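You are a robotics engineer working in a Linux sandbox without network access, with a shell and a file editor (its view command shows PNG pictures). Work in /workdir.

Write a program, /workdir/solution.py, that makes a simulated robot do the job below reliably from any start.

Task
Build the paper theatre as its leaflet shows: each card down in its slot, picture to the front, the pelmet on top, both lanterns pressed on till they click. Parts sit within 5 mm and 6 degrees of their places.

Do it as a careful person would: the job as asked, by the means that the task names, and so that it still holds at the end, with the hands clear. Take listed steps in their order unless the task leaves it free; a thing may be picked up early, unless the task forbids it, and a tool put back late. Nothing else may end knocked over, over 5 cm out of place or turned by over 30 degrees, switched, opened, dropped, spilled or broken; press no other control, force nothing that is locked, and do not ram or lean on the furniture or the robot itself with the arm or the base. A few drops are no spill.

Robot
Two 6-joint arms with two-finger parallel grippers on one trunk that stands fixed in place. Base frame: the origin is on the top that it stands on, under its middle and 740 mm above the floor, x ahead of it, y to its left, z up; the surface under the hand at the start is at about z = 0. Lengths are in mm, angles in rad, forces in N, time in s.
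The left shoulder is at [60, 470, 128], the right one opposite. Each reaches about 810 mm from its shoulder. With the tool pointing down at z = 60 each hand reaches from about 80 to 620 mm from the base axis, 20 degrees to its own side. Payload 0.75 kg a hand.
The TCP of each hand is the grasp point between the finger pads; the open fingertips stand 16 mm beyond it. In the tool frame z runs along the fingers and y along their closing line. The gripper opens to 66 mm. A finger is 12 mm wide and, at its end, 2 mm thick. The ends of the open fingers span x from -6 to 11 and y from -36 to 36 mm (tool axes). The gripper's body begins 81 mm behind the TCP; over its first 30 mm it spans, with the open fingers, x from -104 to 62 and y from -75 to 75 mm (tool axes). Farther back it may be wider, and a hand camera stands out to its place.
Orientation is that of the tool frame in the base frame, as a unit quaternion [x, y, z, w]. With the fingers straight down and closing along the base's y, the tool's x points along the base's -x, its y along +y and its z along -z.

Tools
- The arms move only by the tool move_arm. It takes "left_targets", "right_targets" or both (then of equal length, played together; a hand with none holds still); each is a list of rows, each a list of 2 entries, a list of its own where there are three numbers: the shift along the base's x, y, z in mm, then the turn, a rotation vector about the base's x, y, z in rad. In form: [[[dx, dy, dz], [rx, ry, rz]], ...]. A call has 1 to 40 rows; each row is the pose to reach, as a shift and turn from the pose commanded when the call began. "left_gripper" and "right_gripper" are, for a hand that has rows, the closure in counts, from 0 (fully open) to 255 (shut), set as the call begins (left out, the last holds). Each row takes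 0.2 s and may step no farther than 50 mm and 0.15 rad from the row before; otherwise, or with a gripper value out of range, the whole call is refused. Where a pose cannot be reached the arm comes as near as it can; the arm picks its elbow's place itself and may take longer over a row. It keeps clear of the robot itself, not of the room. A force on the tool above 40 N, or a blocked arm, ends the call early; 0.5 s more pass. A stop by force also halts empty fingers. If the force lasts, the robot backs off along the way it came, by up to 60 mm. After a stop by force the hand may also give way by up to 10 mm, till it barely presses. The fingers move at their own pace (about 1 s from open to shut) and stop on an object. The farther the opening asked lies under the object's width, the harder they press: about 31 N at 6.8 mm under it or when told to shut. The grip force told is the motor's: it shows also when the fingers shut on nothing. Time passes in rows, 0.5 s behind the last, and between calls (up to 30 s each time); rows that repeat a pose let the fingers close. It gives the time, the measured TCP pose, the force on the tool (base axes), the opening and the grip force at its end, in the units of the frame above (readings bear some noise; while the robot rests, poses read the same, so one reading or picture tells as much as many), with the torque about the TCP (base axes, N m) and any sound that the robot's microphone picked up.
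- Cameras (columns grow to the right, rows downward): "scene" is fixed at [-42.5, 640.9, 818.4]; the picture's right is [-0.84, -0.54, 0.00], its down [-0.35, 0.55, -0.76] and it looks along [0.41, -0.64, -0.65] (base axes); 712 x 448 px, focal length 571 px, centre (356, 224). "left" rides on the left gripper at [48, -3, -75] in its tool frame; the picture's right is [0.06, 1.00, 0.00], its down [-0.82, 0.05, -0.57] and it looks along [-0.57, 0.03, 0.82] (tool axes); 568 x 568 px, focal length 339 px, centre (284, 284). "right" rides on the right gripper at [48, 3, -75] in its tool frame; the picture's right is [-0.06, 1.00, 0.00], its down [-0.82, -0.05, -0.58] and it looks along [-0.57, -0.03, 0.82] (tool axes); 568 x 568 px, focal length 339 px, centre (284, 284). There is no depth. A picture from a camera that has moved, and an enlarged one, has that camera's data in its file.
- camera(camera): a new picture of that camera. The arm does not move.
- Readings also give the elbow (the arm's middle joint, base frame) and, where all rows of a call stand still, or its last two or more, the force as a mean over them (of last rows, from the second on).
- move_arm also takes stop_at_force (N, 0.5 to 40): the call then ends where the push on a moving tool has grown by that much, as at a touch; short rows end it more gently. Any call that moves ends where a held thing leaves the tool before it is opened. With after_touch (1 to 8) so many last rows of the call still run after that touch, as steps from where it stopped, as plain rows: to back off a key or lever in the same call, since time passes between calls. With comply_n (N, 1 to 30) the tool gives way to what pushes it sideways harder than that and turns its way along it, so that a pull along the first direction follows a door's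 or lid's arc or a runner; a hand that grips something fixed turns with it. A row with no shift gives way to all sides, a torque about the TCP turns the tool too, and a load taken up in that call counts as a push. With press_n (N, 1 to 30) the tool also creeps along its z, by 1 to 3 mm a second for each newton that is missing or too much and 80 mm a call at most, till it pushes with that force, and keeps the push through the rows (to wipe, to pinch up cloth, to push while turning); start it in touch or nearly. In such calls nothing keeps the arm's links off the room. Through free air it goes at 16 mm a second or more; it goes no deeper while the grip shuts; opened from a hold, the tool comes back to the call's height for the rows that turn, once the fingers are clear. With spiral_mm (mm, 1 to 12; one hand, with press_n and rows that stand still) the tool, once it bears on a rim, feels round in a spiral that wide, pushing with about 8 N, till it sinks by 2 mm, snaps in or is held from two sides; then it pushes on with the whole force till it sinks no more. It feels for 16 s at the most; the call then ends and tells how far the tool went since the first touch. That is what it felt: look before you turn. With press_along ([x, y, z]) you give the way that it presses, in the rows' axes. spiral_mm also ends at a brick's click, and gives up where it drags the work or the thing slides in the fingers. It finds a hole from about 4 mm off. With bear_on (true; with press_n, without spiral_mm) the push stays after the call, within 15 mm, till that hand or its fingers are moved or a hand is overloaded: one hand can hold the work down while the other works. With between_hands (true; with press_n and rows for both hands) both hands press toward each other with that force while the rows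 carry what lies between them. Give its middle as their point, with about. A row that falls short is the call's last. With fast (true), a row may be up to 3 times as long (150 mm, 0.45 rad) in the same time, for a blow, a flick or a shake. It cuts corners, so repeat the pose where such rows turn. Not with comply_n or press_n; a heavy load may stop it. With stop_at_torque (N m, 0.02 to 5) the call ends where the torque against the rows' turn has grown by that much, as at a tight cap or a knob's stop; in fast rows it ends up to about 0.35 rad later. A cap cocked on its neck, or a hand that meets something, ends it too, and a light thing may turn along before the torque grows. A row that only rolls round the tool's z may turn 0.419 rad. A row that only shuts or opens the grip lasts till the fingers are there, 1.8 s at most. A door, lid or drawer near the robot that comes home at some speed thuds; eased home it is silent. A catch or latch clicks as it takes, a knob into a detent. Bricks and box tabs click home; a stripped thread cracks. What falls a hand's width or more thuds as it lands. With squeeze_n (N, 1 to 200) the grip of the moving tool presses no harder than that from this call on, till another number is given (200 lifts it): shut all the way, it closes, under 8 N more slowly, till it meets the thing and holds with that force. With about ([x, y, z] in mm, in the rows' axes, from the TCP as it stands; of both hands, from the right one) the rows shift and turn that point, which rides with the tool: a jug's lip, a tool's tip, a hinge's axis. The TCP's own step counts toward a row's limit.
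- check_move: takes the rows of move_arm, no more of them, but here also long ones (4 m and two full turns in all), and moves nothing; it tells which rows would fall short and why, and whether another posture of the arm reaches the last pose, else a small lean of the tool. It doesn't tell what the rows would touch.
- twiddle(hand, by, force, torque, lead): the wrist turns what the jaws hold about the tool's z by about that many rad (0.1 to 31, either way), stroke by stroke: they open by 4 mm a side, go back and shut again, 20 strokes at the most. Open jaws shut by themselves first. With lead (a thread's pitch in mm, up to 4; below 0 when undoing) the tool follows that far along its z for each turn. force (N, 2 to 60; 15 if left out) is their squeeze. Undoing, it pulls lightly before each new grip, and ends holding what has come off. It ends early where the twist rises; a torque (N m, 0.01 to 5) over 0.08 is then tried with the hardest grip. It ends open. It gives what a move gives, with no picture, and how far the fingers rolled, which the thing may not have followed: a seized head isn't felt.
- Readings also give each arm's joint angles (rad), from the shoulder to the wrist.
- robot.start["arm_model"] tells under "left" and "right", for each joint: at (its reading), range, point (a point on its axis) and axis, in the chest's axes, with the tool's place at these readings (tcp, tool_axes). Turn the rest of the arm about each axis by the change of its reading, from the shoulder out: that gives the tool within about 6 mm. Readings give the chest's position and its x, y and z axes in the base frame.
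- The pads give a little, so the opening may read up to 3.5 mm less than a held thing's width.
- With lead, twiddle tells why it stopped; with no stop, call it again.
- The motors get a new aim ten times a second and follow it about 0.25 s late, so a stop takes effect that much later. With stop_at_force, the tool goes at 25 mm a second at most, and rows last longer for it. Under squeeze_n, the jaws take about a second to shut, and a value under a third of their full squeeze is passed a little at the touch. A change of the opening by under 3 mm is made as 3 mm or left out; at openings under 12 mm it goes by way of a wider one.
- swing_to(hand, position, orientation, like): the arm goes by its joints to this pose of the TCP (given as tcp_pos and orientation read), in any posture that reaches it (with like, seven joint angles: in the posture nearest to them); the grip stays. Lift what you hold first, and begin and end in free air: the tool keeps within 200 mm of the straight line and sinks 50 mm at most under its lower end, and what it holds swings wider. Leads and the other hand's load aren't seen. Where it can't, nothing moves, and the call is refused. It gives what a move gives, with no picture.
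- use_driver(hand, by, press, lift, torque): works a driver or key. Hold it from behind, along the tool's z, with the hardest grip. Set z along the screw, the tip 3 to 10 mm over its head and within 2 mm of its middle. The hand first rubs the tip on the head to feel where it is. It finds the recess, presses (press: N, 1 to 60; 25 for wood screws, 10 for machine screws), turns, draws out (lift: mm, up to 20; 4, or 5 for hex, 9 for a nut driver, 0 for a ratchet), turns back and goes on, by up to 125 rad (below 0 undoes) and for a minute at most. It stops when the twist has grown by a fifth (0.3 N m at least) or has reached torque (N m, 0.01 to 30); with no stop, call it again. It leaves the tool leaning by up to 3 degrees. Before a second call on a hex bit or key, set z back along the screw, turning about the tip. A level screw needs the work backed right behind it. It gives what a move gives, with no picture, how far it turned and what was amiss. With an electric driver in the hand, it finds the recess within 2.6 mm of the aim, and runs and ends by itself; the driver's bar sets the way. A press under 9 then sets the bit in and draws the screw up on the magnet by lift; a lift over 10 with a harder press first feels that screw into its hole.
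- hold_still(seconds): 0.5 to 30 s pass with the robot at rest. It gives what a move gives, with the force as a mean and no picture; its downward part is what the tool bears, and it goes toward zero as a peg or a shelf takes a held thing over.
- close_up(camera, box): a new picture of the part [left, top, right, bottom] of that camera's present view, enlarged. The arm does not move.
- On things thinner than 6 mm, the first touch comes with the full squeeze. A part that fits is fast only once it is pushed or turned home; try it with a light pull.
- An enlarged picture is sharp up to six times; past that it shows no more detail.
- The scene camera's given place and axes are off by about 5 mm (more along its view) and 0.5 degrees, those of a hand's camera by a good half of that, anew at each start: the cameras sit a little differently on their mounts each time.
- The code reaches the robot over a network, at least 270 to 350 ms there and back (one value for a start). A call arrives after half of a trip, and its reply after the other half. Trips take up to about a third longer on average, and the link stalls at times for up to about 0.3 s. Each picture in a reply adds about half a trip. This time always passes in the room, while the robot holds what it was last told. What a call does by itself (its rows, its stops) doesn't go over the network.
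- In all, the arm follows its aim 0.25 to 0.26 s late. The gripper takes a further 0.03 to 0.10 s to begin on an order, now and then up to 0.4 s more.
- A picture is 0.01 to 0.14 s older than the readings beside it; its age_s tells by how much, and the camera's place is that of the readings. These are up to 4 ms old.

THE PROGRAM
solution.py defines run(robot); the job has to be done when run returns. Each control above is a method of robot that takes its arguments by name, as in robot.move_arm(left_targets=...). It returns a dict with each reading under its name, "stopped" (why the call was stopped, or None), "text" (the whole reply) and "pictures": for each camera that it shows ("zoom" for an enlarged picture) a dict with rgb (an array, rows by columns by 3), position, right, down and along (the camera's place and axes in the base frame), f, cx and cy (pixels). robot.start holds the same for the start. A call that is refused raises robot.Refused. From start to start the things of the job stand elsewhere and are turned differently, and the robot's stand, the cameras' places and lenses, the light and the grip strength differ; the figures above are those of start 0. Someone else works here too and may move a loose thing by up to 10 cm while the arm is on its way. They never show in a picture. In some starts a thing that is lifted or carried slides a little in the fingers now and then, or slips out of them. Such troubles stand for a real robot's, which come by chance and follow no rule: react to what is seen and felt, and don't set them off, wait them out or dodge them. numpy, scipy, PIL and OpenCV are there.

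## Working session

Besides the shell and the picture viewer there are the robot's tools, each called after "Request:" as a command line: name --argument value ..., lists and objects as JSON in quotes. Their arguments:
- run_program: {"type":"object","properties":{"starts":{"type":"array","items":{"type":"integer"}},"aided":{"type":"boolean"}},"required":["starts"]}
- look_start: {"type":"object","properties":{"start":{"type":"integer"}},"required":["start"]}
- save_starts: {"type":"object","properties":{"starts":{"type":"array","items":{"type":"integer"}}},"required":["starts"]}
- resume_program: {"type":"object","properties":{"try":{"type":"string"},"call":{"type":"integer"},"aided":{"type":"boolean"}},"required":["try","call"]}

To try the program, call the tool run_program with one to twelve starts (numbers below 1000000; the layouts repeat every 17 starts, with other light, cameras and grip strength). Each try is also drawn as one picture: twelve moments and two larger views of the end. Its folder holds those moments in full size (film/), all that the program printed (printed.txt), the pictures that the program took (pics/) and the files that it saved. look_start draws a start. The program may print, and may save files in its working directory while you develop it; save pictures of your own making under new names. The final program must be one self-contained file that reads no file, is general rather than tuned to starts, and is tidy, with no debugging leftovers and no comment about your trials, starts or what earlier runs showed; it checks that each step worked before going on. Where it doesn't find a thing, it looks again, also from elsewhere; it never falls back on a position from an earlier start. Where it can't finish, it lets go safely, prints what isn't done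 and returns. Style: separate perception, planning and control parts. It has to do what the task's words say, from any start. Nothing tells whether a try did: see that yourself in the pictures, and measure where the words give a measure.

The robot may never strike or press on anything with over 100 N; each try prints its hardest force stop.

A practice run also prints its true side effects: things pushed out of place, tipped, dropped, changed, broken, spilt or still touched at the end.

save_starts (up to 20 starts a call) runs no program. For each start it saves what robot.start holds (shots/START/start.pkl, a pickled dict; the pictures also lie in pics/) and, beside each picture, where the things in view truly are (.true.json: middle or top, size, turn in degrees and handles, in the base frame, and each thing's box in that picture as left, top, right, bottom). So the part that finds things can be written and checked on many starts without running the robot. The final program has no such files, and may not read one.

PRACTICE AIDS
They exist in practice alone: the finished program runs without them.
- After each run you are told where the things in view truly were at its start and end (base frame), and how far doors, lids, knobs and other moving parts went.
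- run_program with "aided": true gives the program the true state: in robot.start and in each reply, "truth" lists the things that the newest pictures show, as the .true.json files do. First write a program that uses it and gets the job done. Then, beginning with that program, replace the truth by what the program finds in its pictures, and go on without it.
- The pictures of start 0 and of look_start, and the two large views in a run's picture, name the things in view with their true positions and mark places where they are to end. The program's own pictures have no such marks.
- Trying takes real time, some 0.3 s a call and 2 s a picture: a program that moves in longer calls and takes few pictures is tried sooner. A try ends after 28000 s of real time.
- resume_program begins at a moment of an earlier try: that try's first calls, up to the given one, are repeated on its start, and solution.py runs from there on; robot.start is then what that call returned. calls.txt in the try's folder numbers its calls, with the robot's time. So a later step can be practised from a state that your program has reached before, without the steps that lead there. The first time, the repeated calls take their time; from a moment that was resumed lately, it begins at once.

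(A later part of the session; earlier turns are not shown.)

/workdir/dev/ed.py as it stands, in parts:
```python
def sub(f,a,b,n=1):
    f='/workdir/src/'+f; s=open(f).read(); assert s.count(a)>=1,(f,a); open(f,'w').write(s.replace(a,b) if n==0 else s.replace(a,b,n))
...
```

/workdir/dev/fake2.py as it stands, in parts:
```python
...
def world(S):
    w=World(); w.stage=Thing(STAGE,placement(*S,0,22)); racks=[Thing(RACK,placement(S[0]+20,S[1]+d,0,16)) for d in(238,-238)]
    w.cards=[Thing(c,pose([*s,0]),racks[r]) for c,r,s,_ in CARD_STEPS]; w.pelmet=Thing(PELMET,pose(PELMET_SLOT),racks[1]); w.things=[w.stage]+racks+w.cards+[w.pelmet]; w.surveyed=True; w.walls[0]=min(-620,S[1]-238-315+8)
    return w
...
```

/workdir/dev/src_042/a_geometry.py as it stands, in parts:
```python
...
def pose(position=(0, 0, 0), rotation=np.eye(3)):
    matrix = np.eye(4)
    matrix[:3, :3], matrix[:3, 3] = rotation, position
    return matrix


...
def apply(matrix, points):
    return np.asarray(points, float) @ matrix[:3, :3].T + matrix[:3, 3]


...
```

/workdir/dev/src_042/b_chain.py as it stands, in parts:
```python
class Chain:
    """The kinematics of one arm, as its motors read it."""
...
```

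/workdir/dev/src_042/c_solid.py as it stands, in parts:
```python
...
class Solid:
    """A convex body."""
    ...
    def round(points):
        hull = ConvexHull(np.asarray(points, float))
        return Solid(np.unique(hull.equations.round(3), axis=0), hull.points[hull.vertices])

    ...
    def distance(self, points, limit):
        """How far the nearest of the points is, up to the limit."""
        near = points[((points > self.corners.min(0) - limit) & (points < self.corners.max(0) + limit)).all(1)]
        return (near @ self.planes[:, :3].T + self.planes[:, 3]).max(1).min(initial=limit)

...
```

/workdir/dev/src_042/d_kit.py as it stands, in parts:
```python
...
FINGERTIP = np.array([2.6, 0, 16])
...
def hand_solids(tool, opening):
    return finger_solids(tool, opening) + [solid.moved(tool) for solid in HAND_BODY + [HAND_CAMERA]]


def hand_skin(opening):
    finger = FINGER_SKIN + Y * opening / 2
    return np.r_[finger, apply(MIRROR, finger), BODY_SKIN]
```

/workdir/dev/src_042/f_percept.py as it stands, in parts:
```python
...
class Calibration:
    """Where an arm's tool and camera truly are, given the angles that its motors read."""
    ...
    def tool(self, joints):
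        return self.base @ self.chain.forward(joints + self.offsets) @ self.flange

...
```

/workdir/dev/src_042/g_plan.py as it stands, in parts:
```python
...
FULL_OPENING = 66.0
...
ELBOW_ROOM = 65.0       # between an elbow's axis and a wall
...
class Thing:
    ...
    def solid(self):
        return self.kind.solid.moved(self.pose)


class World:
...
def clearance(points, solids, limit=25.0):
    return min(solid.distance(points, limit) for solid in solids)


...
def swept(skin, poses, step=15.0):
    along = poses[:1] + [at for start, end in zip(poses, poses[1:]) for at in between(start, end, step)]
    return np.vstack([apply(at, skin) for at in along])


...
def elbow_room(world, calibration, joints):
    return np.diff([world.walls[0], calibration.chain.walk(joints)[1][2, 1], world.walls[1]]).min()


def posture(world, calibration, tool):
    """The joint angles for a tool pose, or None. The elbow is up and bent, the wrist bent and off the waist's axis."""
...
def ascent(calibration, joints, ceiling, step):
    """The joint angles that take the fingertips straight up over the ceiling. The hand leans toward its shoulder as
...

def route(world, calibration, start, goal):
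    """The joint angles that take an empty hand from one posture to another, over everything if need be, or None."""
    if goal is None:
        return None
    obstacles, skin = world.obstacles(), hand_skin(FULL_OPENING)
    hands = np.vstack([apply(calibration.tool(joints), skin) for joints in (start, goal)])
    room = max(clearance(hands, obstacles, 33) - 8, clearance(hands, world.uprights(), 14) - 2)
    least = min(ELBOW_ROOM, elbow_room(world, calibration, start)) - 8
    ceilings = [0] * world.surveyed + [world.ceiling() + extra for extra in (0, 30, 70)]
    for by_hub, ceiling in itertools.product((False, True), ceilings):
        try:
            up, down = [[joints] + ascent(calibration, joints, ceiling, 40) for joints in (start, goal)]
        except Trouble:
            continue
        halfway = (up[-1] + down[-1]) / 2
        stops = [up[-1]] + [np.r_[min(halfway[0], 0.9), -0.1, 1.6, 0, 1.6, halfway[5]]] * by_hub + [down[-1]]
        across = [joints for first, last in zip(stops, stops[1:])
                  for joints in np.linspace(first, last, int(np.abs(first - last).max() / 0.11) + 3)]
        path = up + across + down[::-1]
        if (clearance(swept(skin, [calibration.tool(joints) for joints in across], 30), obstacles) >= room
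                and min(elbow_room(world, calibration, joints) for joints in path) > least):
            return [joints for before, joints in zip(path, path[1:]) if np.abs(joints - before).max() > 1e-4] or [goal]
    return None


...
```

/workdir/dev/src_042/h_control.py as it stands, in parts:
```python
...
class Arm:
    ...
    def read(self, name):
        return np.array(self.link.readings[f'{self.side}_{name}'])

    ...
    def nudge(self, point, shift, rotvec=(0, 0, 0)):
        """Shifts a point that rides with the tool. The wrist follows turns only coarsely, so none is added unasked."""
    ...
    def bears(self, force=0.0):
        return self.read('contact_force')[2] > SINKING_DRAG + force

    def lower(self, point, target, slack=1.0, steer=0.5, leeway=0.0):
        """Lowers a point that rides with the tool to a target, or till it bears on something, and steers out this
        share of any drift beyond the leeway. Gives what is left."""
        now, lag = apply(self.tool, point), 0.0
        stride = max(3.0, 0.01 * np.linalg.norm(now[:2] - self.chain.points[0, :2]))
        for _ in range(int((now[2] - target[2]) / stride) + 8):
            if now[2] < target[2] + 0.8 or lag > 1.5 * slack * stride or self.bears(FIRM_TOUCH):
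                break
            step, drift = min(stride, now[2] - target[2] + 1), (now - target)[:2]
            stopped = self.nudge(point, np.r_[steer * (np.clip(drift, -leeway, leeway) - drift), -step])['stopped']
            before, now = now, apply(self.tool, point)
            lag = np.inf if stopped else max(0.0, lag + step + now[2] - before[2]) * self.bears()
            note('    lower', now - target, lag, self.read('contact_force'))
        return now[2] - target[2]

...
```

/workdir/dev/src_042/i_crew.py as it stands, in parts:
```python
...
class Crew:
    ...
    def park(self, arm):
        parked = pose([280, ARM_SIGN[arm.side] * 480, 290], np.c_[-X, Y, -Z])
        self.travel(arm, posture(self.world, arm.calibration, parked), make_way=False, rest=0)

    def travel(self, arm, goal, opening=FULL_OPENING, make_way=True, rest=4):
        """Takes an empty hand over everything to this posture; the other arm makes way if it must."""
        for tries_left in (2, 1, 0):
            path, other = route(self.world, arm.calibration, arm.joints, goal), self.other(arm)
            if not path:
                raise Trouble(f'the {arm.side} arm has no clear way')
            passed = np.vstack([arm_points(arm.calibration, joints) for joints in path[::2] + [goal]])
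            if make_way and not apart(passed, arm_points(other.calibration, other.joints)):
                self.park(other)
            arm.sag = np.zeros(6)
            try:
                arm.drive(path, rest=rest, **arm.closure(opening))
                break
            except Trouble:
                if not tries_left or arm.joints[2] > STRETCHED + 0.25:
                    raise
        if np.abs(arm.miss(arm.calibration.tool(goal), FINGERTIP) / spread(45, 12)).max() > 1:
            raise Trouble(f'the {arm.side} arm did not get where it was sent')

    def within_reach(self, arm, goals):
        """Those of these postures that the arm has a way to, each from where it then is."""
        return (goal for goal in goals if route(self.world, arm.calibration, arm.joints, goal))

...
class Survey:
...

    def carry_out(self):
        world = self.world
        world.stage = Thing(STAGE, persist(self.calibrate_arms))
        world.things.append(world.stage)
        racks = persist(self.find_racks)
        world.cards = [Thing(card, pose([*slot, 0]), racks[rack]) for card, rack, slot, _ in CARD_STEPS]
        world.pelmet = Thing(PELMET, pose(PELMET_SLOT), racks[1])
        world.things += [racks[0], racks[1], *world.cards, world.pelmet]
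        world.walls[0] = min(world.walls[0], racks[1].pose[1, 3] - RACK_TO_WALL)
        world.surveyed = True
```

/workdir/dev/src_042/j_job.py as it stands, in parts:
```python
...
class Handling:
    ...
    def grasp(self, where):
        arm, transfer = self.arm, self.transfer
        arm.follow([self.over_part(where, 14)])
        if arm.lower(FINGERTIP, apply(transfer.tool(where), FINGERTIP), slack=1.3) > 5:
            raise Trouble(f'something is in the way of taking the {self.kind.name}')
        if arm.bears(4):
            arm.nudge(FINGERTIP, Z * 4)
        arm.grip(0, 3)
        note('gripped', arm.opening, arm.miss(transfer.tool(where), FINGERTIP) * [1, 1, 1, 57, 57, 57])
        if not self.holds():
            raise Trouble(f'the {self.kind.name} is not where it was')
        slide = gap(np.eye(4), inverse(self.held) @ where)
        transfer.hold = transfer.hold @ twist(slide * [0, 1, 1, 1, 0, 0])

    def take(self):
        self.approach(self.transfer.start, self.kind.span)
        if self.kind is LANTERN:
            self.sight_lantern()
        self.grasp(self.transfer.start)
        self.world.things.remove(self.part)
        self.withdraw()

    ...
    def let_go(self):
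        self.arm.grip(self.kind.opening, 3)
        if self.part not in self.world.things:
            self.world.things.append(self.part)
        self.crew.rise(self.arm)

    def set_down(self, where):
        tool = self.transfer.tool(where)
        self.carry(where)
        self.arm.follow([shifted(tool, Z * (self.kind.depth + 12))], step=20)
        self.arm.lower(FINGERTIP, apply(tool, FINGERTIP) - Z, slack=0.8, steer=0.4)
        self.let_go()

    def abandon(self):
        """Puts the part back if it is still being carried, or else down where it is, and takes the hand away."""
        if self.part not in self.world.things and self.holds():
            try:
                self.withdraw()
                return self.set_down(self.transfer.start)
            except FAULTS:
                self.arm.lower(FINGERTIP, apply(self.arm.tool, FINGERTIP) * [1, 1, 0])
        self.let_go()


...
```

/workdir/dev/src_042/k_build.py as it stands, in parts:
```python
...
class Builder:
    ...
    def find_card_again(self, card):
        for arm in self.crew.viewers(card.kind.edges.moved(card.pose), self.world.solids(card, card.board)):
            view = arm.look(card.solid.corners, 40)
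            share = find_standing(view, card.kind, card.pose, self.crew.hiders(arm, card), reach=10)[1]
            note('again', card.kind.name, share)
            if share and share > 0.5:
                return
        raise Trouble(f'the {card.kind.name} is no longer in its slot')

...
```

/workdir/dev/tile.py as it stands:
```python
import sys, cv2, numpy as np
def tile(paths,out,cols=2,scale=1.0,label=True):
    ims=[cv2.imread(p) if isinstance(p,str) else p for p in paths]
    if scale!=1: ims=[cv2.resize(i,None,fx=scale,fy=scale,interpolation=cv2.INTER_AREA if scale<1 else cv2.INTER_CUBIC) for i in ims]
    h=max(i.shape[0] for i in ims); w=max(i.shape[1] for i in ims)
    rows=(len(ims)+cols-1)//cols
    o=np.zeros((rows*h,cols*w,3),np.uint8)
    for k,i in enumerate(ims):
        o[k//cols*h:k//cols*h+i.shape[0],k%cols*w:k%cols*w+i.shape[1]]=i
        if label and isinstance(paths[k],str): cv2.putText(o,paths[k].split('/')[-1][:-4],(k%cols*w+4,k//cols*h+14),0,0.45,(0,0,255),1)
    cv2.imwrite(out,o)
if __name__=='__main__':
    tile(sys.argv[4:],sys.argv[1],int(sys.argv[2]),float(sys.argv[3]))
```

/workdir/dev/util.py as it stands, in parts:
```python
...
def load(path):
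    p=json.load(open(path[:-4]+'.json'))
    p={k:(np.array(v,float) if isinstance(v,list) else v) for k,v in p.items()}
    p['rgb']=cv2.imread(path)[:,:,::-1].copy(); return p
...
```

```bash
cd /workdir && cat > dev/trav2.py <<'EOF'
exec(open('/workdir/dev/lib.py').read())
T=sum((pickle.load(open(f'/tmp/t{i}.pkl','rb')) for i in (1,2,3)),[])
class W:
    def __init__(s,t): s.t=t; s.walls=t['walls']; s.surveyed=t['surveyed']
    def obstacles(s): return [Solid(p,c) for c,p in s.t['obst']]
    def uprights(s): return World.uprights(s)
    def ceiling(s): return s.t['ceil']
def routes(world, calibration, start, goal):
    obstacles, skin = world.obstacles(), hand_skin(FULL_OPENING)
    hands = np.vstack([apply(calibration.tool(joints), skin) for joints in (start, goal)])
    room = max(clearance(hands, obstacles, 33) - 8, clearance(hands, world.uprights(), 14) - 2)
    least = min(ELBOW_ROOM, elbow_room(world, calibration, start)) - 8
    ceilings = [0] * world.surveyed + [world.ceiling() + extra for extra in (0, 30, 70)]
    for by_hub, ceiling in itertools.product((0,1,2,3), ceilings):
        try:
            up, down = [[joints] + ascent(calibration, joints, ceiling, 40) for joints in (start, goal)]
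        except Trouble:
            continue
        halfway = (up[-1] + down[-1]) / 2
        via=[[],[np.r_[min(halfway[0], 0.9), -0.1, 1.6, 0, 1.6, halfway[5]]],[np.r_[halfway[:5],up[-1][5]]],[np.r_[halfway[:5],down[-1][5]]]][by_hub]
        stops = [up[-1]] + via + [down[-1]]
        across = [joints for first, last in zip(stops, stops[1:])
                  for joints in np.linspace(first, last, int(np.abs(first - last).max() / 0.11) + 3)]
        path = up + across + down[::-1]
        if (clearance(swept(skin, [calibration.tool(joints) for joints in across], 30), obstacles) >= room
                and min(elbow_room(world, calibration, joints) for joints in path) > least):
            yield (by_hub,int(ceiling)),path
print(len(T))
for t in T:
    ch=Chain(t['model'],pose(t['chest'])); c=Calibration(ch,np.eye(4)); c.offsets,c.base,c.flange=t['cal']
    w=W(t); beside=hand_solids(t['otool'],t['oopen']); skin=hand_skin(FULL_OPENING)
    def g(path): return clearance(swept(skin,[c.tool(j) for j in path],30),beside,60)
    out=[]
    for k,path in routes(w,c,t['q'],t['goal']):
        out.append((k,int(g(path))))
        if out[0][1]>=35: break
    if out and out[0][1]<35:
        print(t['run'][5:],t['n'],t['who'],t['side'],'ends',int(g([t['q']])),int(g([t['goal']])),' '.join(f'{k[0]}/{k[1]}:{v}' for k,v in out),flush=True)
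EOF
time python3 dev/trav2.py
```

```text
217
039_start99 213 see_stage left ends 60 48 0/0:19 0/164:19 0/194:19 0/234:23 1/0:21 1/164:21 1/194:21 1/234:23 2/0:19 2/164:19 2/194:19 2/234:24 3/0:19 3/164:19 3/194:19 3/234:23
039_start99 230 park left ends 36 60 0/0:18 0/164:18 0/194:18 0/234:14 1/0:20 1/164:20 1/194:20 1/234:21 2/0:20 2/164:20 2/194:20 2/234:18 3/0:21 3/164:21 3/194:21 3/234:19
039_start95 37 park right ends 25 60 0/164:23 0/194:23 0/234:21 1/164:22 1/194:23 1/234:21 2/164:24 2/194:23 2/234:21 3/164:24 3/194:23 3/234:21
039_start95 349 park right ends 55 60 0/0:8 0/164:8 0/194:12 0/234:31 1/0:-3 1/164:-3 1/194:2 1/234:12 2/0:15 2/164:15 2/194:19 2/234:32 3/0:0 3/164:0 3/194:5 3/234:26
039_start95 632 park left ends 35 60 0/0:32 0/193:32 0/223:33 0/263:35 1/0:20 1/193:20 1/223:21 1/263:31 2/0:32 2/193:32 2/223:33 2/263:35 3/0:31 3/193:32 3/223:32 3/263:35
038_start73 330 park right ends 59 60 0/0:10 0/164:11 0/194:16 0/234:28 1/0:-2 1/164:-2 1/194:0 1/234:12 2/0:17 2/164:19 2/194:22 2/234:33 3/0:3 3/164:3 3/194:8 3/234:25
038_start80 295 park right ends 55 60 0/0:16 0/164:18 0/194:24 0/234:33 1/0:7 1/164:8 1/194:15 1/234:22 2/0:22 2/164:23 2/194:22 2/234:27 3/0:1 3/164:2 3/194:7 3/234:22
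038_start80 433 park left ends 52 60 0/0:25 0/164:25 0/194:25 0/234:25 1/0:28 1/164:28 1/194:28 1/234:28 2/0:23 2/164:23 2/194:23 2/234:23 3/0:26 3/164:26 3/194:26 3/234:26
039_start96 226 see_stage left ends 60 50 0/0:17 0/164:17 0/194:17 0/234:21 1/0:21 1/164:21 1/194:21 1/234:21 2/0:18 2/164:18 2/194:18 2/234:21 3/0:19 3/164:19 3/194:19 3/234:22
039_start96 243 park left ends 39 60 0/0:23 0/164:23 0/194:23 0/234:21 1/0:24 1/164:24 1/194:24 1/234:23 2/0:24 2/164:24 2/194:24 2/234:23 3/0:24 3/164:24 3/194:24 3/234:22
039_start90 188 see_stage right ends 30 23 0/0:23 0/164:23 0/194:22 0/234:22 1/0:-21 1/164:-15 1/194:-9 1/234:-2 2/0:23 2/164:23 2/194:22 2/234:22 3/0:23 3/164:23 3/194:22 3/234:22
039_start90 367 park right ends 58 60 0/0:10 0/164:12 0/194:17 0/234:30 1/0:0 1/164:1 1/194:2 1/234:15 2/0:18 2/164:20 2/194:24 2/234:32 3/0:5 3/164:4 3/194:9 3/234:23
039_start89 361 park right ends 52 60 0/0:13 0/164:15 0/194:25 0/234:22 1/0:-5 1/164:-9 1/194:-6 1/234:-6 2/0:30 2/164:24 2/194:19 2/234:19 3/0:8 3/164:-2 3/194:0 3/234:21
038_start82 219 see_stage left ends 60 50 0/0:18 0/164:18 0/194:18 0/234:23 1/0:21 1/164:21 1/194:21 1/234:25 2/0:20 2/164:20 2/194:20 2/234:22 3/0:19 3/164:19 3/194:19 3/234:24
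038_start82 234 park left ends 43 60 0/0:26 0/164:26 0/194:26 0/234:22 1/0:27 1/164:27 1/194:27 1/234:25 2/0:24 2/164:24 2/194:24 2/234:25 3/0:25 3/164:25 3/194:25 3/234:26
046_start124 311 park right ends 60 60 0/0:11 0/164:11 0/194:13 0/234:32 1/0:-5 1/164:-5 1/194:4 1/234:10 2/0:19 2/164:19 2/194:20 2/234:33 3/0:7 3/164:8 3/194:9 3/234:25
046_start126 339 park right ends 50 60 0/0:15 0/164:15 0/194:16 0/234:31 1/0:10 1/164:10 1/194:11 1/234:17 2/0:21 2/164:21 2/194:24 2/234:36 3/0:6 3/164:6 3/194:7 3/234:25
046_start126 513 park right ends 60 60 0/0:33 0/164:33 0/194:33 0/234:33 1/0:28 1/164:28 1/194:28 1/234:28 2/0:26 2/164:26 2/194:26 2/234:26 3/0:38 3/164:38 3/194:38 3/234:38
046_start113 249 see_stage left ends 60 50 0/0:19 0/164:19 0/194:19 0/234:23 1/0:20 1/164:20 1/194:20 1/234:24 2/0:18 2/164:18 2/194:18 2/234:24 3/0:19 3/164:19 3/194:19 3/234:23
046_start113 265 park left ends 47 60 0/0:25 0/164:25 0/194:25 0/234:26 1/0:28 1/164:28 1/194:28 1/234:30 2/0:29 2/164:29 2/194:29 2/234:29 3/0:28 3/164:28 3/194:28 3/234:27
046_start113 393 park right ends 60 60 0/0:29 0/164:29 0/194:37 0/234:42 1/0:22 1/164:22 1/194:24 1/234:26 2/0:36 2/164:36 2/194:42 2/234:49 3/0:20 3/164:20 3/194:25 3/234:34
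046_start125 211 see_stage left ends 60 60 1/0:34 1/164:34 1/194:34 1/234:37
046_start125 468 park left ends 43 60 0/0:26 0/164:26 0/194:26 0/234:26 1/0:30 1/164:30 1/194:30 1/234:30 2/0:24 2/164:24 2/194:24 2/234:24 3/0:27 3/164:27 3/194:27 3/234:27
046_start115 705 park left ends 37 60 0/0:33 0/193:34 0/223:35 0/263:37 1/0:29 1/193:30 1/223:31 1/263:37 2/0:33 2/193:34 2/223:35 2/263:37 3/0:35 3/193:36 3/223:36 3/263:37
040_start107 331 park right ends 54 60 0/0:6 0/164:6 0/194:11 0/234:32 1/0:-13 1/164:-9 1/194:0 1/234:3 2/0:13 2/164:14 2/194:15 2/234:24 3/0:-2 3/164:0 3/194:4 3/234:24
040_start107 501 park right ends 50 60 0/0:29 0/164:29 0/194:29 0/234:32 1/0:12 1/164:12 1/194:12 1/234:14 2/0:27 2/164:27 2/194:27 2/234:28 3/0:26 3/164:26 3/194:26 3/234:29
040_start107 607 park left ends 36 60 0/0:33 0/193:33 0/223:33 0/263:36 1/0:20 1/193:21 1/223:23 1/263:36 2/0:32 2/193:32 2/223:33 2/263:36 3/0:32 3/193:32 3/223:34 3/263:36
040_start103 290 park right ends 59 60 0/0:15 0/164:15 0/194:25 0/234:31 1/0:10 1/164:10 1/194:13 1/234:20 2/0:25 2/164:25 2/194:23 2/234:29 3/0:3 3/164:3 3/194:9 3/234:20
real	0m23.005s
user	0m21.865s
sys	0m0.183s
```

```bash
cd /workdir && cat dev/stops.py; python3 dev/stops.py runs/046_start119 runs/041_start119 runs/041_start115 2>&1 | tail -30; grep -n -E "FAULT|plan|righting|GIVE|again|HEARD" runs/046_start119/notes.txt | head -60
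```

```text
import pickle,sys,numpy as np
np.set_printoptions(precision=2,suppress=True,linewidth=200)
for d in sys.argv[1:]:
    st,L=pickle.load(open(d+'/log.pkl','rb'))
    for i,(n,a,r) in enumerate(L,1):
        if r.get('stopped'):
            s='left' if 'left_targets' in a else 'right'
            print(d[5:],i,s,'rows',len(a[s+'_targets']),np.array(a[s+'_targets'][-1][0]),'tcp',r[s+'_tcp_pos'],'elbow',r[s+'_joint angles'][3],'F',r[s+'_contact_force'],str(r['stopped'])[:110])
046_start119 124 right rows 18 [-78.83 197.5  121.26] tcp [201.8, -235.7, 163.1] elbow 1.763 F [6.3, 15.4, 1.4] stopped in row 17 (right hand): the force on the tool passed its limit at 45 N (the readings are from after th
046_start119 136 right rows 3 [0. 0. 0.] tcp [241.9, -402.8, 35.8] elbow 2.747 F [-1.0, 0.6, -1.2] stopped in row 1 (right hand): the force on the tool passed its limit at 61 N (the readings are from after the
046_start119 167 right rows 17 [-75.15 201.92 119.17] tcp [201.9, -230.9, 162.9] elbow 1.73 F [6.4, 17.1, 0.5] stopped in row 16 (right hand): the force on the tool passed its limit at 48 N (the readings are from after th
046_start119 179 right rows 3 [0. 0. 0.] tcp [243.7, -405.9, 36.3] elbow 2.752 F [2.9, 9.4, -2.1] stopped in row 1 (right hand): the force on the tool passed its limit at 62 N (the readings are from after the
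046_start119 218 right rows 2 [ 0.2  -0.11 -2.25] tcp [242.9, -405.9, 36.2] elbow 2.756 F [-3.6, -0.5, 5.5] stopped in row 2 (right hand): the force on the tool passed its limit at 43 N (the readings are from after the
Traceback (most recent call last):
  File "/workdir/dev/stops.py", line 4, in <module>
    st,L=pickle.load(open(d+'/log.pkl','rb'))
                     ~~~~^^^^^^^^^^^^^^^^^^^
FileNotFoundError: [Errno 2] No such file or directory: 'runs/041_start119/log.pkl'
14:[42] plan lantern right tilt 0.00 56.00
42:[84] HEARD snap
67:[107] plan lantern right tilt 28.90 0.00
68:[107] righting [ 174.   -208.67    3.38] [-0.   -0.42  0.91]
80:[124] FAULT the right arm was stopped in row 17 (right hand): the force on the tool passed its limit at 45 N (the readings are from after the stop) (hand on the other arm); the commanded pose is now the measured one 
97:[150] plan lantern right tilt 28.90 0.00
98:[150] righting [ 174.   -208.67    3.38] [-0.   -0.42  0.91]
110:[167] FAULT the right arm was stopped in row 16 (right hand): the force on the tool passed its limit at 48 N (the readings are from after the stop) (hand on the other arm); the commanded pose is now the measured one 
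144:[205] plan lantern right tilt 28.90 0.00
145:[205] righting [ 174.   -208.67    3.38] [-0.   -0.42  0.91]
167:[234] plan lantern right tilt 0.00 77.00
196:[275] HEARD snap
198:[278] plan flower bed left tilt 32.00 77.00
208:[293]   plane [-0.03  0.36  0.15] 0.60 258
221:[306] plan goose right tilt 24.00 77.00
229:[319]   plane [-0.01  0.23 -0.03] 0.64 102
245:[337] plan owl left tilt 40.00 118.40
258:[356]   plane [ 0.09 -0.25  0.28] 0.64 223
273:[371] plan cake left tilt 32.00 113.70
286:[390]   plane [0.02 0.08 0.53] 0.53 231
304:[408] plan row of hills left tilt 40.00 124.50
313:[423]   plane [ 0.05  0.01 -0.49] 0.57 247
330:[440] plan fir tree right tilt 0.00 144.50
345:[461]   plane [-0.03 -0.23  0.2 ] 0.63 124
365:[483] plan fir tree right tilt 0.00 175.80
379:[503]   plane [-0.01 -0.2   0.15] 0.50 130
394:[520] plan blossom tree right tilt 0.00 155.80
406:[537]   plane [ 0.03 -0.21 -0.12] 0.63 128
429:[562] plan blossom tree right tilt 0.00 155.80
440:[579]   plane [ 0.05 -0.2  -0.26] 0.54 120
456:[597] plan night sky left tilt 40.00 155.80
466:[612]   plane [-0.   -0.19  0.15] 0.59 280
485:[631] plan left curtain right tilt 8.00 174.00
500:[651]   plane [ 0.02 -0.16 -0.18] 0.61 164
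519:[672] plan right curtain right tilt 0.00 178.00
533:[691]   plane [ 0.02 -0.06 -0.07] 0.63 164
549:[709] plan pelmet right tilt 0.00 178.00
```

```bash
cd /workdir && grep -h "again" runs/03[3-9]*/notes.txt runs/04*/notes.txt | awk '{$1="";print}' | sort | uniq -c | sort -k4 | head -60; grep -l " again " runs/03[3-9]*/notes.txt runs/04*/notes.txt
```

```text
      3 
      1  again hills 0.01
      1  again hills 0.13
      1  again pelmet 0.29
      1  again pelmet 0.30
      1  again pelmet 0.52
      1  again pelmet 0.57
      1  again pelmet 0.63
      1  again goose 0.95
      2  again goose 0.96
      1  again goose 0.97
      1  "solution.py", line 2149, in find_card_again
      1  "solution.py", line 2192, in find_card_again
      1  "solution.py", line 2212, in find_card_again
      1  again night sky 0.07
      1  again night sky 0.14
      1  again night sky 0.96
runs/033_start42/notes.txt
runs/034_start52/notes.txt
runs/035_start65/notes.txt
runs/037_start74/notes.txt
runs/046_start124/notes.txt
```

```bash
cd /workdir && sed -n 66,96p runs/046_start119/notes.txt | cut -c1-170; sed -n 144,168p runs/046_start119/notes.txt | cut -c1-170
```

```text
[102]   lantern [ 399.72 -285.71   24.  ] [-0.21  0.98  0.  ] -0.33
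[107] plan lantern right tilt 28.90 0.00
[107] righting [ 174.   -208.67    3.38] [-0.   -0.42  0.91]
[110]   sighted [ 0.03 -0.72  0.  ] 0.93
[112]     lower [ 0.01 -1.77 21.53] 0.00 [-2.8  1.7  8.5]
[113]     lower [ 0.9  -0.62 18.32] 0.00 [-3.5  0.4  8.2]
[114]     lower [ 0.68 -0.16 16.3 ] 0.97 [-0.1  0.3  9.7]
[115]     lower [ 0.62 -0.11 13.16] 0.84 [ 0.1 -1.2  8.9]
[116]     lower [0.25 1.11 9.74] 0.41 [-0.4 -0.2  9.5]
[117]     lower [1.03 1.23 7.53] 1.21 [-1.8  1.8  8.7]
[118]     lower [ 0.52 -0.08  4.51] 1.18 [-2.4  3.1  9.7]
[119]     lower [ 0.21 -0.14  1.4 ] 1.07 [-1.2  0.2 13.5]
[120]     lower [0.23 0.33 0.98] 3.05 [-12.5   1.2  29.4]
[122] gripped 14.70 [ 0.12 -0.22 -1.31 -0.01  0.04 -0.15]
[124] FAULT the right arm was stopped in row 17 (right hand): the force on the tool passed its limit at 45 N (the readings are from after the stop) (hand on the other arm
[128]     lower [-1.39 -4.17 20.17] 0.00 [-1.  -1.4  8.8]
[129]     lower [-1.32 -2.2  15.94] 0.00 [ 0.1 -1.   9. ]
[130]     lower [-1.01 -1.92 12.93] 0.00 [ 0.2 -1.   8.6]
[131]     lower [-0.3  -0.79  8.69] 0.00 [-1.5 -1.   7.7]
[132]     lower [-0.54  0.95  6.67] 0.98 [0.7 0.4 8.5]
[133]     lower [-0.05  0.97  4.36] 1.68 [-1.7  2.3  9.8]
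[134]     lower [0.44 0.43 1.95] 2.27 [-5.6  1.6 18.4]
[135]     lower [ 1.31 -0.09  1.07] 4.33 [-12.3  -1.7  28.2]
[139]   lantern [241.08 -78.76  29.  ] [0. 0. 1.] 0.54
[141]   lantern [ 251.13 -407.92   24.  ] [ 0.1 -1.   0. ] -0.20
[141]   lantern [ 280.81 -350.48   24.  ] [-1.   -0.07  0.  ] -0.36
[143]   lantern [225.23 -78.86  30.  ] [-0.87 -0.49  0.  ] -0.03
[143]   lantern [ 278.27 -279.78   24.  ] [-1.    0.07  0.  ] -0.50
[143]   lantern [ 277.83 -351.2    24.  ] [-0.98  0.21  0.  ] -0.22
[145]   lantern [ 246.9  -408.17   24.  ] [-1.    0.01  0.  ] 0.66
[145]   lantern [ 280.01 -352.08   24.  ] [-0.99  0.17  0.  ] -0.35
[205] plan lantern right tilt 28.90 0.00
[205] righting [ 174.   -208.67    3.38] [-0.   -0.42  0.91]
[208]   sighted [ 1.35 -0.63  0.  ] 0.94
[210]     lower [-0.57 -1.38 21.28] 0.27 [-2.1  2.1  9.6]
[211]     lower [-0.16 -1.32 18.77] 0.77 [-2.7  1.   8.6]
[212]     lower [ 0.38 -1.09 16.44] 1.43 [-1.8  1.2  9.3]
[213]     lower [ 0.5  -0.81 12.04] 0.03 [ 0.2 -1.4  9.2]
[214]     lower [0.2  0.26 9.32] 0.32 [0.6 0.7 9.1]
[215]     lower [0.27 0.46 5.68] 0.00 [-1.3  1.4  9.5]
[216]     lower [-0.35 -0.4   2.57] 0.00 [0.4 0.4 9.5]
[217]     lower [-0.36  0.13  1.27] 1.69 [-10.5  -3.3  19.9]
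[218]     lower [-0.32  0.28  1.16] inf [-3.6 -0.5  5.5]
[219] gripped 14.90 [ 0.29 -0.72 -1.26 -0.06 -0.13  0.13]
[223]     lower [-3.5  -4.15 15.79] 0.00 [ -4.9 -11.5   4.1]
[224]     lower [-1.83 -2.61 12.25] 0.00 [ -5.  -13.2   4.7]
[225]     lower [ 0.3  -2.21  8.76] 0.00 [ -4.7 -11.9   4.1]
[226]     lower [ 0.81 -1.62  5.76] 0.00 [ -3.6 -10.6   3.9]
[227]     lower [ 1.11 -1.32  3.66] 0.00 [ -3.3 -11.9   4.6]
[228]     lower [ 0.91 -0.59  1.6 ] 0.94 [-2.  -8.3  9.4]
[229]     lower [ 0.93 -0.1   1.43] 3.37 [ -4.5 -13.   13.2]
[230]     lower [0.76 0.52 1.2 ] 5.58 [-2.9 -7.9 16.2]
[234]   lantern [ 174.36 -210.36    7.  ] [0. 0. 1.] 0.74
[234]   lantern [ 276.34 -278.59   24.  ] [-0.97  0.26  0.  ] -0.34
[234] plan lantern right tilt 0.00 77.00
[238]   sighted [-0.14 -0.37  0.  ] 0.91
```

```bash
cd /workdir && cat > /tmp/e.py <<'EOF'
exec(open('/workdir/dev/ed.py').read())
sub('g_plan.py',"    return min(solid.distance(points, limit) for solid in solids)\n","    return min((solid.distance(points, limit) for solid in solids), default=limit)\n")
sub('g_plan.py','''def route(world, calibration, start, goal):
    """The joint angles that take an empty hand from one posture to another, over everything if need be, or None."""
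    if goal is None:
        return None
''','''def routes(world, calibration, start, goal):
    """Paths of joint angles that take an empty hand from one posture to another, over everything if need be."""
    if goal is None:
        return
''')
sub('g_plan.py','''            return [joints for before, joints in zip(path, path[1:]) if np.abs(joints - before).max() > 1e-4] or [goal]
    return None
''','''            yield [joints for before, joints in zip(path, path[1:]) if np.abs(joints - before).max() > 1e-4] or [goal]


def best_route(world, calibration, start, goal, beside):
    """The first route that passes well clear of the solids beside it, or else the clearest. None if there is none."""
    best, most = None, -np.inf
    for path in routes(world, calibration, start, goal):
        room = clearance(swept(hand_skin(FULL_OPENING), [calibration.tool(joints) for joints in path], 30), beside)
        if room > most + 3:
            best, most = path, room
        if most > 22:
            break
    return best
''')
sub('i_crew.py','''        for tries_left in (2, 1, 0):
            path, other = route(self.world, arm.calibration, arm.joints, goal), self.other(arm)
''','''        other = self.other(arm)
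        beside = [] if make_way else hand_solids(other.tool, other.opening)
        for tries_left in (2, 1, 0):
            path = best_route(self.world, arm.calibration, arm.joints, goal, beside)
''')
sub('i_crew.py','''"""Takes an empty hand over everything to this posture; the other arm makes way if it must."""''','''"""Takes a hand over everything to this posture. The other arm makes way if it must, or is gone round."""''')
sub('i_crew.py',"if route(self.world, arm.calibration, arm.joints, goal))","if any(routes(self.world, arm.calibration, arm.joints, goal)))")
sub('j_job.py','''    def carry_out(self):
        self.take()
        self.part.local = self.goal
''','''    def carry_out(self):
        self.crew.park(self.crew.other(self.arm))
        self.take()
        self.part.local = self.goal
''')
sub('j_job.py','''        if arm.bears(4):
            arm.nudge(FINGERTIP, Z * 4)
''','''        arm.ease_off(4)
''')
sub('j_job.py','''slack=0.8, steer=0.4)
        self.let_go()
''','''slack=0.8, steer=0.4)
        self.arm.ease_off(10)
        self.let_go()
''')
sub('j_job.py','''apply(self.arm.tool, FINGERTIP) * [1, 1, 0])
''','''apply(self.arm.tool, FINGERTIP) * [1, 1, 0])
                self.arm.ease_off(10)
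''')
sub('h_control.py','''    def lower(self, point''','''    def ease_off(self, force):
        """Takes the load off a hand that bears on something with more than this force."""
        if self.bears(force):
            self.nudge(FINGERTIP, Z * 4)

    def lower(self, point''')
sub('k_build.py',"            if share and share > 0.5:\n                return\n","            if share and share > 0.75:\n                return\n")
EOF
python3 /tmp/e.py && grep -n "route(" src/*.py && python3 dev/build.py && python3 dev/undefined.py | grep -v "unused local"; cp -r src dev/src_047; sed -n '/^def routes/,/^def looking/p' src/g_plan.py; cat dev/opening.py | head -40
```

```text
src/g_plan.py:185:def best_route(world, calibration, start, goal, beside):
src/i_crew.py:68:            path = best_route(self.world, arm.calibration, arm.joints, goal, beside)
2403 lines
undefined _after in run
longest line 142 2 over 120
def routes(world, calibration, start, goal):
    """Paths of joint angles that take an empty hand from one posture to another, over everything if need be."""
    if goal is None:
        return
    obstacles, skin = world.obstacles(), hand_skin(FULL_OPENING)
    hands = np.vstack([apply(calibration.tool(joints), skin) for joints in (start, goal)])
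    room = max(clearance(hands, obstacles, 33) - 8, clearance(hands, world.uprights(), 14) - 2)
    least = min(ELBOW_ROOM, elbow_room(world, calibration, start)) - 8
    ceilings = [0] * world.surveyed + [world.ceiling() + extra for extra in (0, 30, 70)]
    for by_hub, ceiling in itertools.product((False, True), ceilings):
        try:
            up, down = [[joints] + ascent(calibration, joints, ceiling, 40) for joints in (start, goal)]
        except Trouble:
            continue
        halfway = (up[-1] + down[-1]) / 2
        stops = [up[-1]] + [np.r_[min(halfway[0], 0.9), -0.1, 1.6, 0, 1.6, halfway[5]]] * by_hub + [down[-1]]
        across = [joints for first, last in zip(stops, stops[1:])
                  for joints in np.linspace(first, last, int(np.abs(first - last).max() / 0.11) + 3)]
        path = up + across + down[::-1]
        if (clearance(swept(skin, [calibration.tool(joints) for joints in across], 30), obstacles) >= room
                and min(elbow_room(world, calibration, joints) for joints in path) > least):
            yield [joints for before, joints in zip(path, path[1:]) if np.abs(joints - before).max() > 1e-4] or [goal]


def best_route(world, calibration, start, goal, beside):
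    """The first route that passes well clear of the solids beside it, or else the clearest. None if there is none."""
    best, most = None, -np.inf
    for path in routes(world, calibration, start, goal):
        room = clearance(swept(hand_skin(FULL_OPENING), [calibration.tool(joints) for joints in path], 30), beside)
        if room > most + 3:
            best, most = path, room
        if most > 22:
            break
    return best


def looking(calibration, target, azimuth_deg, elevation_deg, distance, lift_deg=0.0, roll_deg=0.0):
"""Plans the opening moves for every saved or logged start."""
exec(open('/workdir/dev/lib.py').read())
S={int(d.split('/')[1]):(lambda d=d: pickle.load(open(d+'/start.pkl','rb'))) for d in glob.glob('shots/*') if int(d.split('/')[1])>100}
for d in sorted(glob.glob('runs/03[3-9]_start*')+glob.glob('runs/040_start*')): S[int(d.split('start')[1])]=lambda d=d: _dress(pickle.load(open(d+'/log.pkl','rb'))[0])
P=[]
for n in sorted(S):
    st=S[n]()
    class R: start=st
    crew=Crew(R); w=crew.world; L,Rt=crew.arms['left'],crew.arms['right']
    goal=posture(w,L.calibration,pose([280,480,290],np.c_[-X,Y,-Z])); p=route(w,L.calibration,L.joints,goal)
    tool=looking(Rt.calibration,np.array([290,-110,22]),-35,68,430,8); q=route(w,Rt.calibration,Rt.joints,posture(w,Rt.calibration,tool))
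    sep=cdist(np.vstack([arm_points(L.calibration,j) for j in p or [L.joints]]),arm_points(Rt.calibration,Rt.joints)).min()
    P.append(np.r_[n,st['left_tcp_pos'],st['right_tcp_pos'],st['left_joint angles'][3],st['right_joint angles'][3],sep,elbow_room(w,Rt.calibration,Rt.joints),clearance(apply(Rt.tool,hand_skin(66)),w.uprights(),99)])
    if p is None or q is None: print('NO WAY',n,p is None,q is None,P[-1])
P=np.array(P); print(len(P)); print(np.percentile(P[:,1:],[0,2,10,50,90,98,100],axis=0))
for col in (3,7,5,10): print(col,[(int(r[0]),r[col].round(2)) for r in P[np.argsort(P[:,col])[:5]]])
```

Request:
run_program --starts '[119,85,107,124]'

```text
start 119: the program ran to its end; ended at 1281 s after 703 calls; force stops 0; side effects: none; picture: runs/047_start119/film.png
truly, at the start (base frame, mm): flower bed card middle [234.0, 128.0, 21.0], turned -90.0 degrees; goose card middle [284.0, 58.0, 37.0], turned -90.0 degrees; owl card middle [284.0, 198.0, 40.0], turned -90.0 degrees; cake card middle [284.0, 128.0, 45.0], turned -90.0 degrees; hills card middle [339.0, 128.0, 37.0], turned -90.0 degrees; night sky card middle [406.0, 128.0, 69.0], turned -90.0 degrees; blossom tree card middle [338.0, -278.0, 57.0], turned -90.0 degrees; blossom tree card middle [341.0, -418.0, 57.0], turned -90.0 degrees; fir tree card middle [338.0, -348.0, 60.0], turned -90.0 degrees; fir tree card middle [403.0, -423.0, 60.0], turned -90.0 degrees; curtain card middle [402.0, -350.0, 71.0], turned -90.0 degrees; curtain card middle [406.0, -265.0, 71.0], turned -90.0 degrees; red pelmet middle [284.0, -348.0, 25.0], turned -90.0 degrees; yellow lantern middle [250.0, -316.0, 27.0], turned -82.0 degrees; yellow lantern middle [245.0, -402.0, 24.0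], turned 172.0 degrees; spacer strip middle [362.0, 450.0, 15.0], turned -90.0 degrees
truly, at the end (base frame, mm): flower bed card middle [265.0, -111.0, 27.0], turned -91.0 degrees; goose card middle [289.0, -87.0, 43.0], turned -91.0 degrees; owl card middle [288.0, -137.0, 46.0], turned -91.0 degrees; cake card middle [313.0, -112.0, 51.0], turned -91.0 degrees; hills card middle [337.0, -113.0, 43.0], turned -91.0 degrees; night sky card middle [363.0, -113.0, 75.0], turned -91.0 degrees; blossom tree card middle [290.0, -42.0, 63.0], turned -90.0 degrees; blossom tree card middle [288.0, -182.0, 63.0], turned -91.0 degrees; fir tree card middle [313.0, -62.0, 66.0], turned -91.0 degrees; fir tree card middle [312.0, -163.0, 66.0], turned -91.0 degrees; curtain card middle [241.0, -35.0, 77.0], turned -90.0 degrees; curtain card middle [239.0, -186.0, 77.0], turned -90.0 degrees; red pelmet middle [239.0, -111.0, 153.0], turned -90.0 degrees; yellow lantern middle [241.0, -77.0, 33.0], turned 15.0 degrees; yellow lantern middle [240.0, -145.0, 33.0], turned 98.0 degrees; album front cover middle [312.0, 350.0, 18.0], turned -90.0 degrees
The theatre is built.

start 85: the program ran to its end; ended at 1222 s after 639 calls; force stops 0; side effects: none; picture: runs/047_start85/film.png
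truly, at the start (base frame, mm): flower bed card middle [234.0, 128.0, 21.0], turned -90.0 degrees; goose card middle [284.0, 58.0, 37.0], turned -90.0 degrees; owl card middle [284.0, 198.0, 40.0], turned -90.0 degrees; cake card middle [284.0, 128.0, 45.0], turned -90.0 degrees; hills card middle [339.0, 128.0, 37.0], turned -90.0 degrees; night sky card middle [406.0, 128.0, 69.0], turned -90.0 degrees; blossom tree card middle [337.0, -278.0, 57.0], turned -90.0 degrees; blossom tree card middle [341.0, -418.0, 57.0], turned -90.0 degrees; fir tree card middle [337.0, -348.0, 60.0], turned -90.0 degrees; fir tree card middle [402.0, -423.0, 60.0], turned -90.0 degrees; curtain card middle [402.0, -351.0, 71.0], turned -90.0 degrees; curtain card middle [406.0, -265.0, 71.0], turned -90.0 degrees; red pelmet middle [284.0, -348.0, 25.0], turned -90.0 degrees; yellow lantern middle [250.0, -316.0, 27.0], turned -82.0 degrees; yellow lantern middle [244.0, -402.0, 24.0], turned 172.0 degrees; theatre stage middle [299.0, -110.0, 15.0], turned -90.0 degrees
truly, at the end (base frame, mm): flower bed card middle [263.0, -106.0, 27.0], turned -89.0 degrees; goose card middle [287.0, -81.0, 43.0], turned -89.0 degrees; owl card middle [287.0, -131.0, 46.0], turned -89.0 degrees; cake card middle [311.0, -105.0, 51.0], turned -89.0 degrees; hills card middle [335.0, -105.0, 43.0], turned -89.0 degrees; night sky card middle [356.0, -105.0, 75.0], turned -89.0 degrees; blossom tree card middle [286.0, -36.0, 63.0], turned -89.0 degrees; blossom tree card middle [288.0, -175.0, 63.0], turned -89.0 degrees; fir tree card middle [311.0, -55.0, 66.0], turned -89.0 degrees; fir tree card middle [309.0, -156.0, 66.0], turned -89.0 degrees; curtain card middle [238.0, -31.0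, 77.0], turned -89.0 degrees; curtain card middle [241.0, -182.0, 77.0], turned -89.0 degrees; red pelmet middle [241.0, -107.0, 153.0], turned -88.0 degrees; yellow lantern middle [239.0, -72.0, 33.0], turned 8.0 degrees; yellow lantern middle [239.0, -140.0, 33.0], turned 118.0 degrees; album front cover middle [312.0, 350.0, 18.0], turned -90.0 degrees
The theatre is built.

start 107: the program ran to its end; ended at 651 s after 354 calls; force stops 1, the hardest at 40 N; side effects: none; picture: runs/047_start107/film.png
truly, at the start (base frame, mm): flower bed card middle [184.0, 178.0, 21.0], turned -90.0 degrees; goose card middle [234.0, 108.0, 37.0], turned -90.0 degrees; cake card middle [234.0, 178.0, 45.0], turned -90.0 degrees; hills card middle [289.0, 178.0, 37.0], turned -90.0 degrees; night sky card middle [356.0, 178.0, 69.0], turned -90.0 degrees; blossom tree card middle [287.0, -228.0, 57.0], turned -90.0 degrees; blossom tree card middle [291.0, -368.0, 57.0], turned -90.0 degrees; fir tree card middle [287.0, -298.0, 60.0], turned -90.0 degrees; fir tree card middle [352.0, -373.0, 60.0], turned -90.0 degrees; curtain card middle [352.0, -301.0, 71.0], turned -90.0 degrees; curtain card middle [356.0, -215.0, 71.0], turned -90.0 degrees; red pelmet middle [234.0, -298.0, 25.0], turned -90.0 degrees; yellow lantern middle [190.0, -292.0, 27.0], turned -97.0 degrees; yellow lantern middle [194.0, -351.0, 27.0], turned -102.0 degrees; theatre stage middle [249.0, -60.0, 15.0], turned -90.0 degrees; theatre leaflet middle [533.0, -123.0, 133.0], turned -98.0 degrees
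truly, at the end (base frame, mm): flower bed card middle [212.0, -56.0, 27.0], turned -90.0 degrees; goose card middle [236.0, -32.0, 43.0], turned -90.0 degrees; owl card middle [236.0, -81.0, 46.0], turned -90.0 degrees; cake card middle [260.0, -56.0, 51.0], turned -90.0 degrees; hills card middle [323.0, 221.0, 29.0], turned -90.0 degrees; night sky card middle [358.0, 178.0, 69.0], turned -90.0 degrees; blossom tree card middle [287.0, -228.0, 57.0], turned -90.0 degrees; blossom tree card middle [291.0, -368.0, 57.0], turned -90.0 degrees; fir tree card middle [287.0, -298.0, 60.0], turned -90.0 degrees; fir tree card middle [352.0, -373.0, 60.0], turned -90.0 degrees; curtain card middle [352.0, -301.0, 71.0], turned -90.0 degrees; curtain card middle [356.0, -215.0, 71.0], turned -90.0 degrees; red pelmet middle [234.0, -298.0, 25.0], turned -90.0 degrees; yellow lantern middle [188.0, -22.0, 33.0], turned -28.0 degrees; yellow lantern middle [188.0, -90.0, 33.0], turned -43.0 degrees; spacer strip middle [312.0, 500.0, 15.0], turned -90.0 degrees
Stopped: the row of hills is no longer in its slot. Not done: row of hills, fir tree, fir tree, blossom tree, blossom tree, night sky, left curtain, right curtain, pelmet.

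start 124: the program ran to its end; ended at 1171 s after 667 calls; force stops 0; side effects: none; picture: runs/047_start124/film.png
truly, at the start (base frame, mm): flower bed card middle [184.0, 178.0, 21.0], turned -90.0 degrees; goose card middle [234.0, 108.0, 37.0], turned -90.0 degrees; owl card middle [234.0, 248.0, 40.0], turned -90.0 degrees; cake card middle [234.0, 178.0, 45.0], turned -90.0 degrees; hills card middle [289.0, 178.0, 37.0], turned -90.0 degrees; night sky card middle [356.0, 178.0, 69.0], turned -90.0 degrees; blossom tree card middle [287.0, -228.0, 57.0], turned -90.0 degrees; blossom tree card middle [291.0, -368.0, 57.0], turned -90.0 degrees; fir tree card middle [287.0, -298.0, 60.0], turned -90.0 degrees; fir tree card middle [352.0, -373.0, 60.0], turned -90.0 degrees; curtain card middle [352.0, -301.0, 71.0], turned -90.0 degrees; curtain card middle [356.0, -215.0, 71.0], turned -90.0 degrees; red pelmet middle [234.0, -298.0, 25.0], turned -90.0 degrees; yellow lantern middle [190.0, -292.0, 27.0], turned -97.0 degrees; yellow lantern middle [194.0, -351.0, 27.0], turned -102.0 degrees; green album page middle [350.0, 395.0, 16.0], turned -90.0 degrees
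truly, at the end (base frame, mm): flower bed card middle [212.0, -55.0, 27.0], turned -90.0 degrees; goose card middle [236.0, -29.0, 43.0], turned -90.0 degrees; owl card middle [235.0, -80.0, 46.0], turned -90.0 degrees; cake card middle [260.0, -55.0, 51.0], turned -90.0 degrees; hills card middle [284.0, -55.0, 43.0], turned -90.0 degrees; night sky card middle [305.0, -55.0, 75.0], turned -90.0 degrees; blossom tree card middle [236.0, 15.0, 63.0], turned -90.0 degrees; blossom tree card middle [235.0, -125.0, 63.0], turned -90.0 degrees; fir tree card middle [260.0, -6.0, 66.0], turned -90.0 degrees; fir tree card middle [259.0, -106.0, 66.0], turned -90.0 degrees; curtain card middle [188.0, 21.0, 77.0], turned -89.0 degrees; curtain card middle [189.0, -130.0, 77.0], turned -90.0 degrees; red pelmet middle [189.0, -56.0, 153.0], turned -89.0 degrees; yellow lantern middle [188.0, -21.0, 33.0], turned -68.0 degrees; yellow lantern middle [188.0, -89.0, 33.0], turned -10.0 degrees; spacer strip middle [312.0, 500.0, 15.0], turned -90.0 degrees
The theatre is built.
```

```bash
cd /workdir && grep -n "plan row" runs/047_start107/notes.txt; tail -42 runs/047_start107/notes.txt | cut -c1-200; python3 dev/stops.py runs/047_start107; tail -30 runs/047_start107/calls.txt | cut -c1-200
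```

```text
251:[327] plan row of hills left tilt 8.00 124.50
[314]     trim [ 1.25 -0.68 -1.49 -0.22 -0.06  0.16]
[315]     trim [ 0.75 -0.97 -1.1  -0.22 -0.06  0.16]
[316]     trim [-0.83 -1.54 -0.7  -0.21 -0.09 -0.  ]
[317]     trim [-0.73 -1.73 -0.4  -0.29 -0.16  0.01]
[318]     trim [-0.53 -1.74 -0.   -0.29 -0.16  0.01]
[319]     lower [0.74 1.07 5.02] 0.00 [ 1.1 -3.8  5.8]
[320]     lower [ 0.25 -0.59  0.03] 0.00 [ 1.6 -4.3  5. ]
[321]     lower [-0.12  0.04  1.04] 0.00 [ 1.7 -4.2  5.7]
[322]     lower [-0.11  0.15 -0.85] 0.00 [ 1.4 -2.7  5.9]
[323]   held [-0.01  0.29  1.37  1.28  0.    0.  ] 0.71
[323]   home [-0.09  0.47  1.02  1.18  0.08  0.14]
[326]   stage [ 0.34 -0.22  0.26  0.07 -0.05  0.02] 0.99 278
[327] placed cake [-0.38  0.22 -0.5  -0.21  1.4   0.18] 0.86
[327]   home [-0.38  0.22 -0.5  -0.21  1.4   0.18]
[327] plan row of hills left tilt 8.00 124.50
[332]     lower [-2.67  1.14 24.61] 0.00 [-2.   1.2  4.7]
[333]     lower [-1.34 -0.07 21.33] 0.00 [-3.8  2.1  3.9]
[334]     lower [ 1.21 -0.7  18.53] 0.00 [-0.1 -2.   6.2]
[335]     lower [ 1.23 -0.75 15.64] 0.00 [ 0.9 -2.   7. ]
[336]     lower [ 0.41  0.19 12.56] 0.00 [ 1.1 -2.   5.4]
[337]     lower [0.47 0.17 7.96] 0.00 [ 3.1 -1.8  6.3]
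[338]     lower [0.59 0.26 5.27] 0.00 [ 1.2 -0.7  6.6]
[339]     lower [0.7  0.38 1.49] 0.00 [ 2.3 -1.3  6.1]
[340]     lower [-0.09 -0.18 -1.09] 0.00 [ 1.7 -1.3  6.8]
[341] gripped 1.90 [ 0.42  0.15  1.69 -0.25 -0.49  0.46]
[343] FAULT the left arm was stopped in row 5 (left hand): the held thing left the tool; the commanded pose is now the measured one 
[347]   stage [-0.13  0.34  0.24 -0.15  0.07  0.06] 1.00 257
[349] again row of hills 0.12
[352] again row of hills 0.08
[352] GIVE UP e 2308, in build
    left[0][1]()
    ~~~~~~~~~~^^
  File "solution.py", line 2298, in <lambda>
    cards = [(card.name, lambda i=i, slot=slot: self.fit_card(CardErrand, self.world.cards[i], [*slot, 0]))
                                                ~~~~~~~~~~~~~^^^^^^^^^^^^^^^^^^^^^^^^^^^^^^^^^^^^^^^^^^^^^
  File "solution.py", line 2293, in fit_card
    self.find_card_again(card)
    ~~~~~~~~~~~~~~~~~~~~^^^^^^
  File "solution.py", line 2232, in find_card_again
    raise Trouble(f'the {card.kind.name} is no longer in its slot')
<run_path>.Trouble: the row of hills is no longer in its slot

047_start107 102 right rows 2 [ 0.03 -0.6  -1.3 ] tcp [182.1, -18.1, 62.4] elbow 1.581 F [-0.2, 1.9, 2.8] stopped in row 2 (right hand): the force on the tool passed its limit at 40 N (the readings are from after the
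047_start107 343 left rows 13 [ -22.16 -240.29   74.43] tcp [288.1, 180.1, 179.9] elbow 1.782 F [1.9, -3.3, 0.9] stopped in row 5 (left hand): the held thing left the tool; the commanded pose is now the measured one
325 575.2 s move_arm
326 575.5 s close_up
327 576.1 s close_up
328 582.8 s move_arm
329 586.1 s move_arm
330 591.0 s move_arm
331 592.6 s move_arm
332 594.0 s move_arm
333 595.4 s move_arm
334 596.8 s move_arm
335 598.2 s move_arm
336 599.6 s move_arm
337 601.0 s move_arm
338 602.4 s move_arm
339 603.8 s move_arm
340 605.2 s move_arm
341 607.0 s move_arm
342 608.6 s move_arm
343 610.8 s move_arm
344 612.4 s move_arm
345 617.1 s move_arm
346 624.2 s move_arm
347 624.5 s close_up
348 631.4 s move_arm
349 631.7 s close_up
350 636.5 s move_arm
351 643.1 s move_arm
352 643.5 s close_up
353 645.2 s move_arm
354 651.3 s move_arm
```

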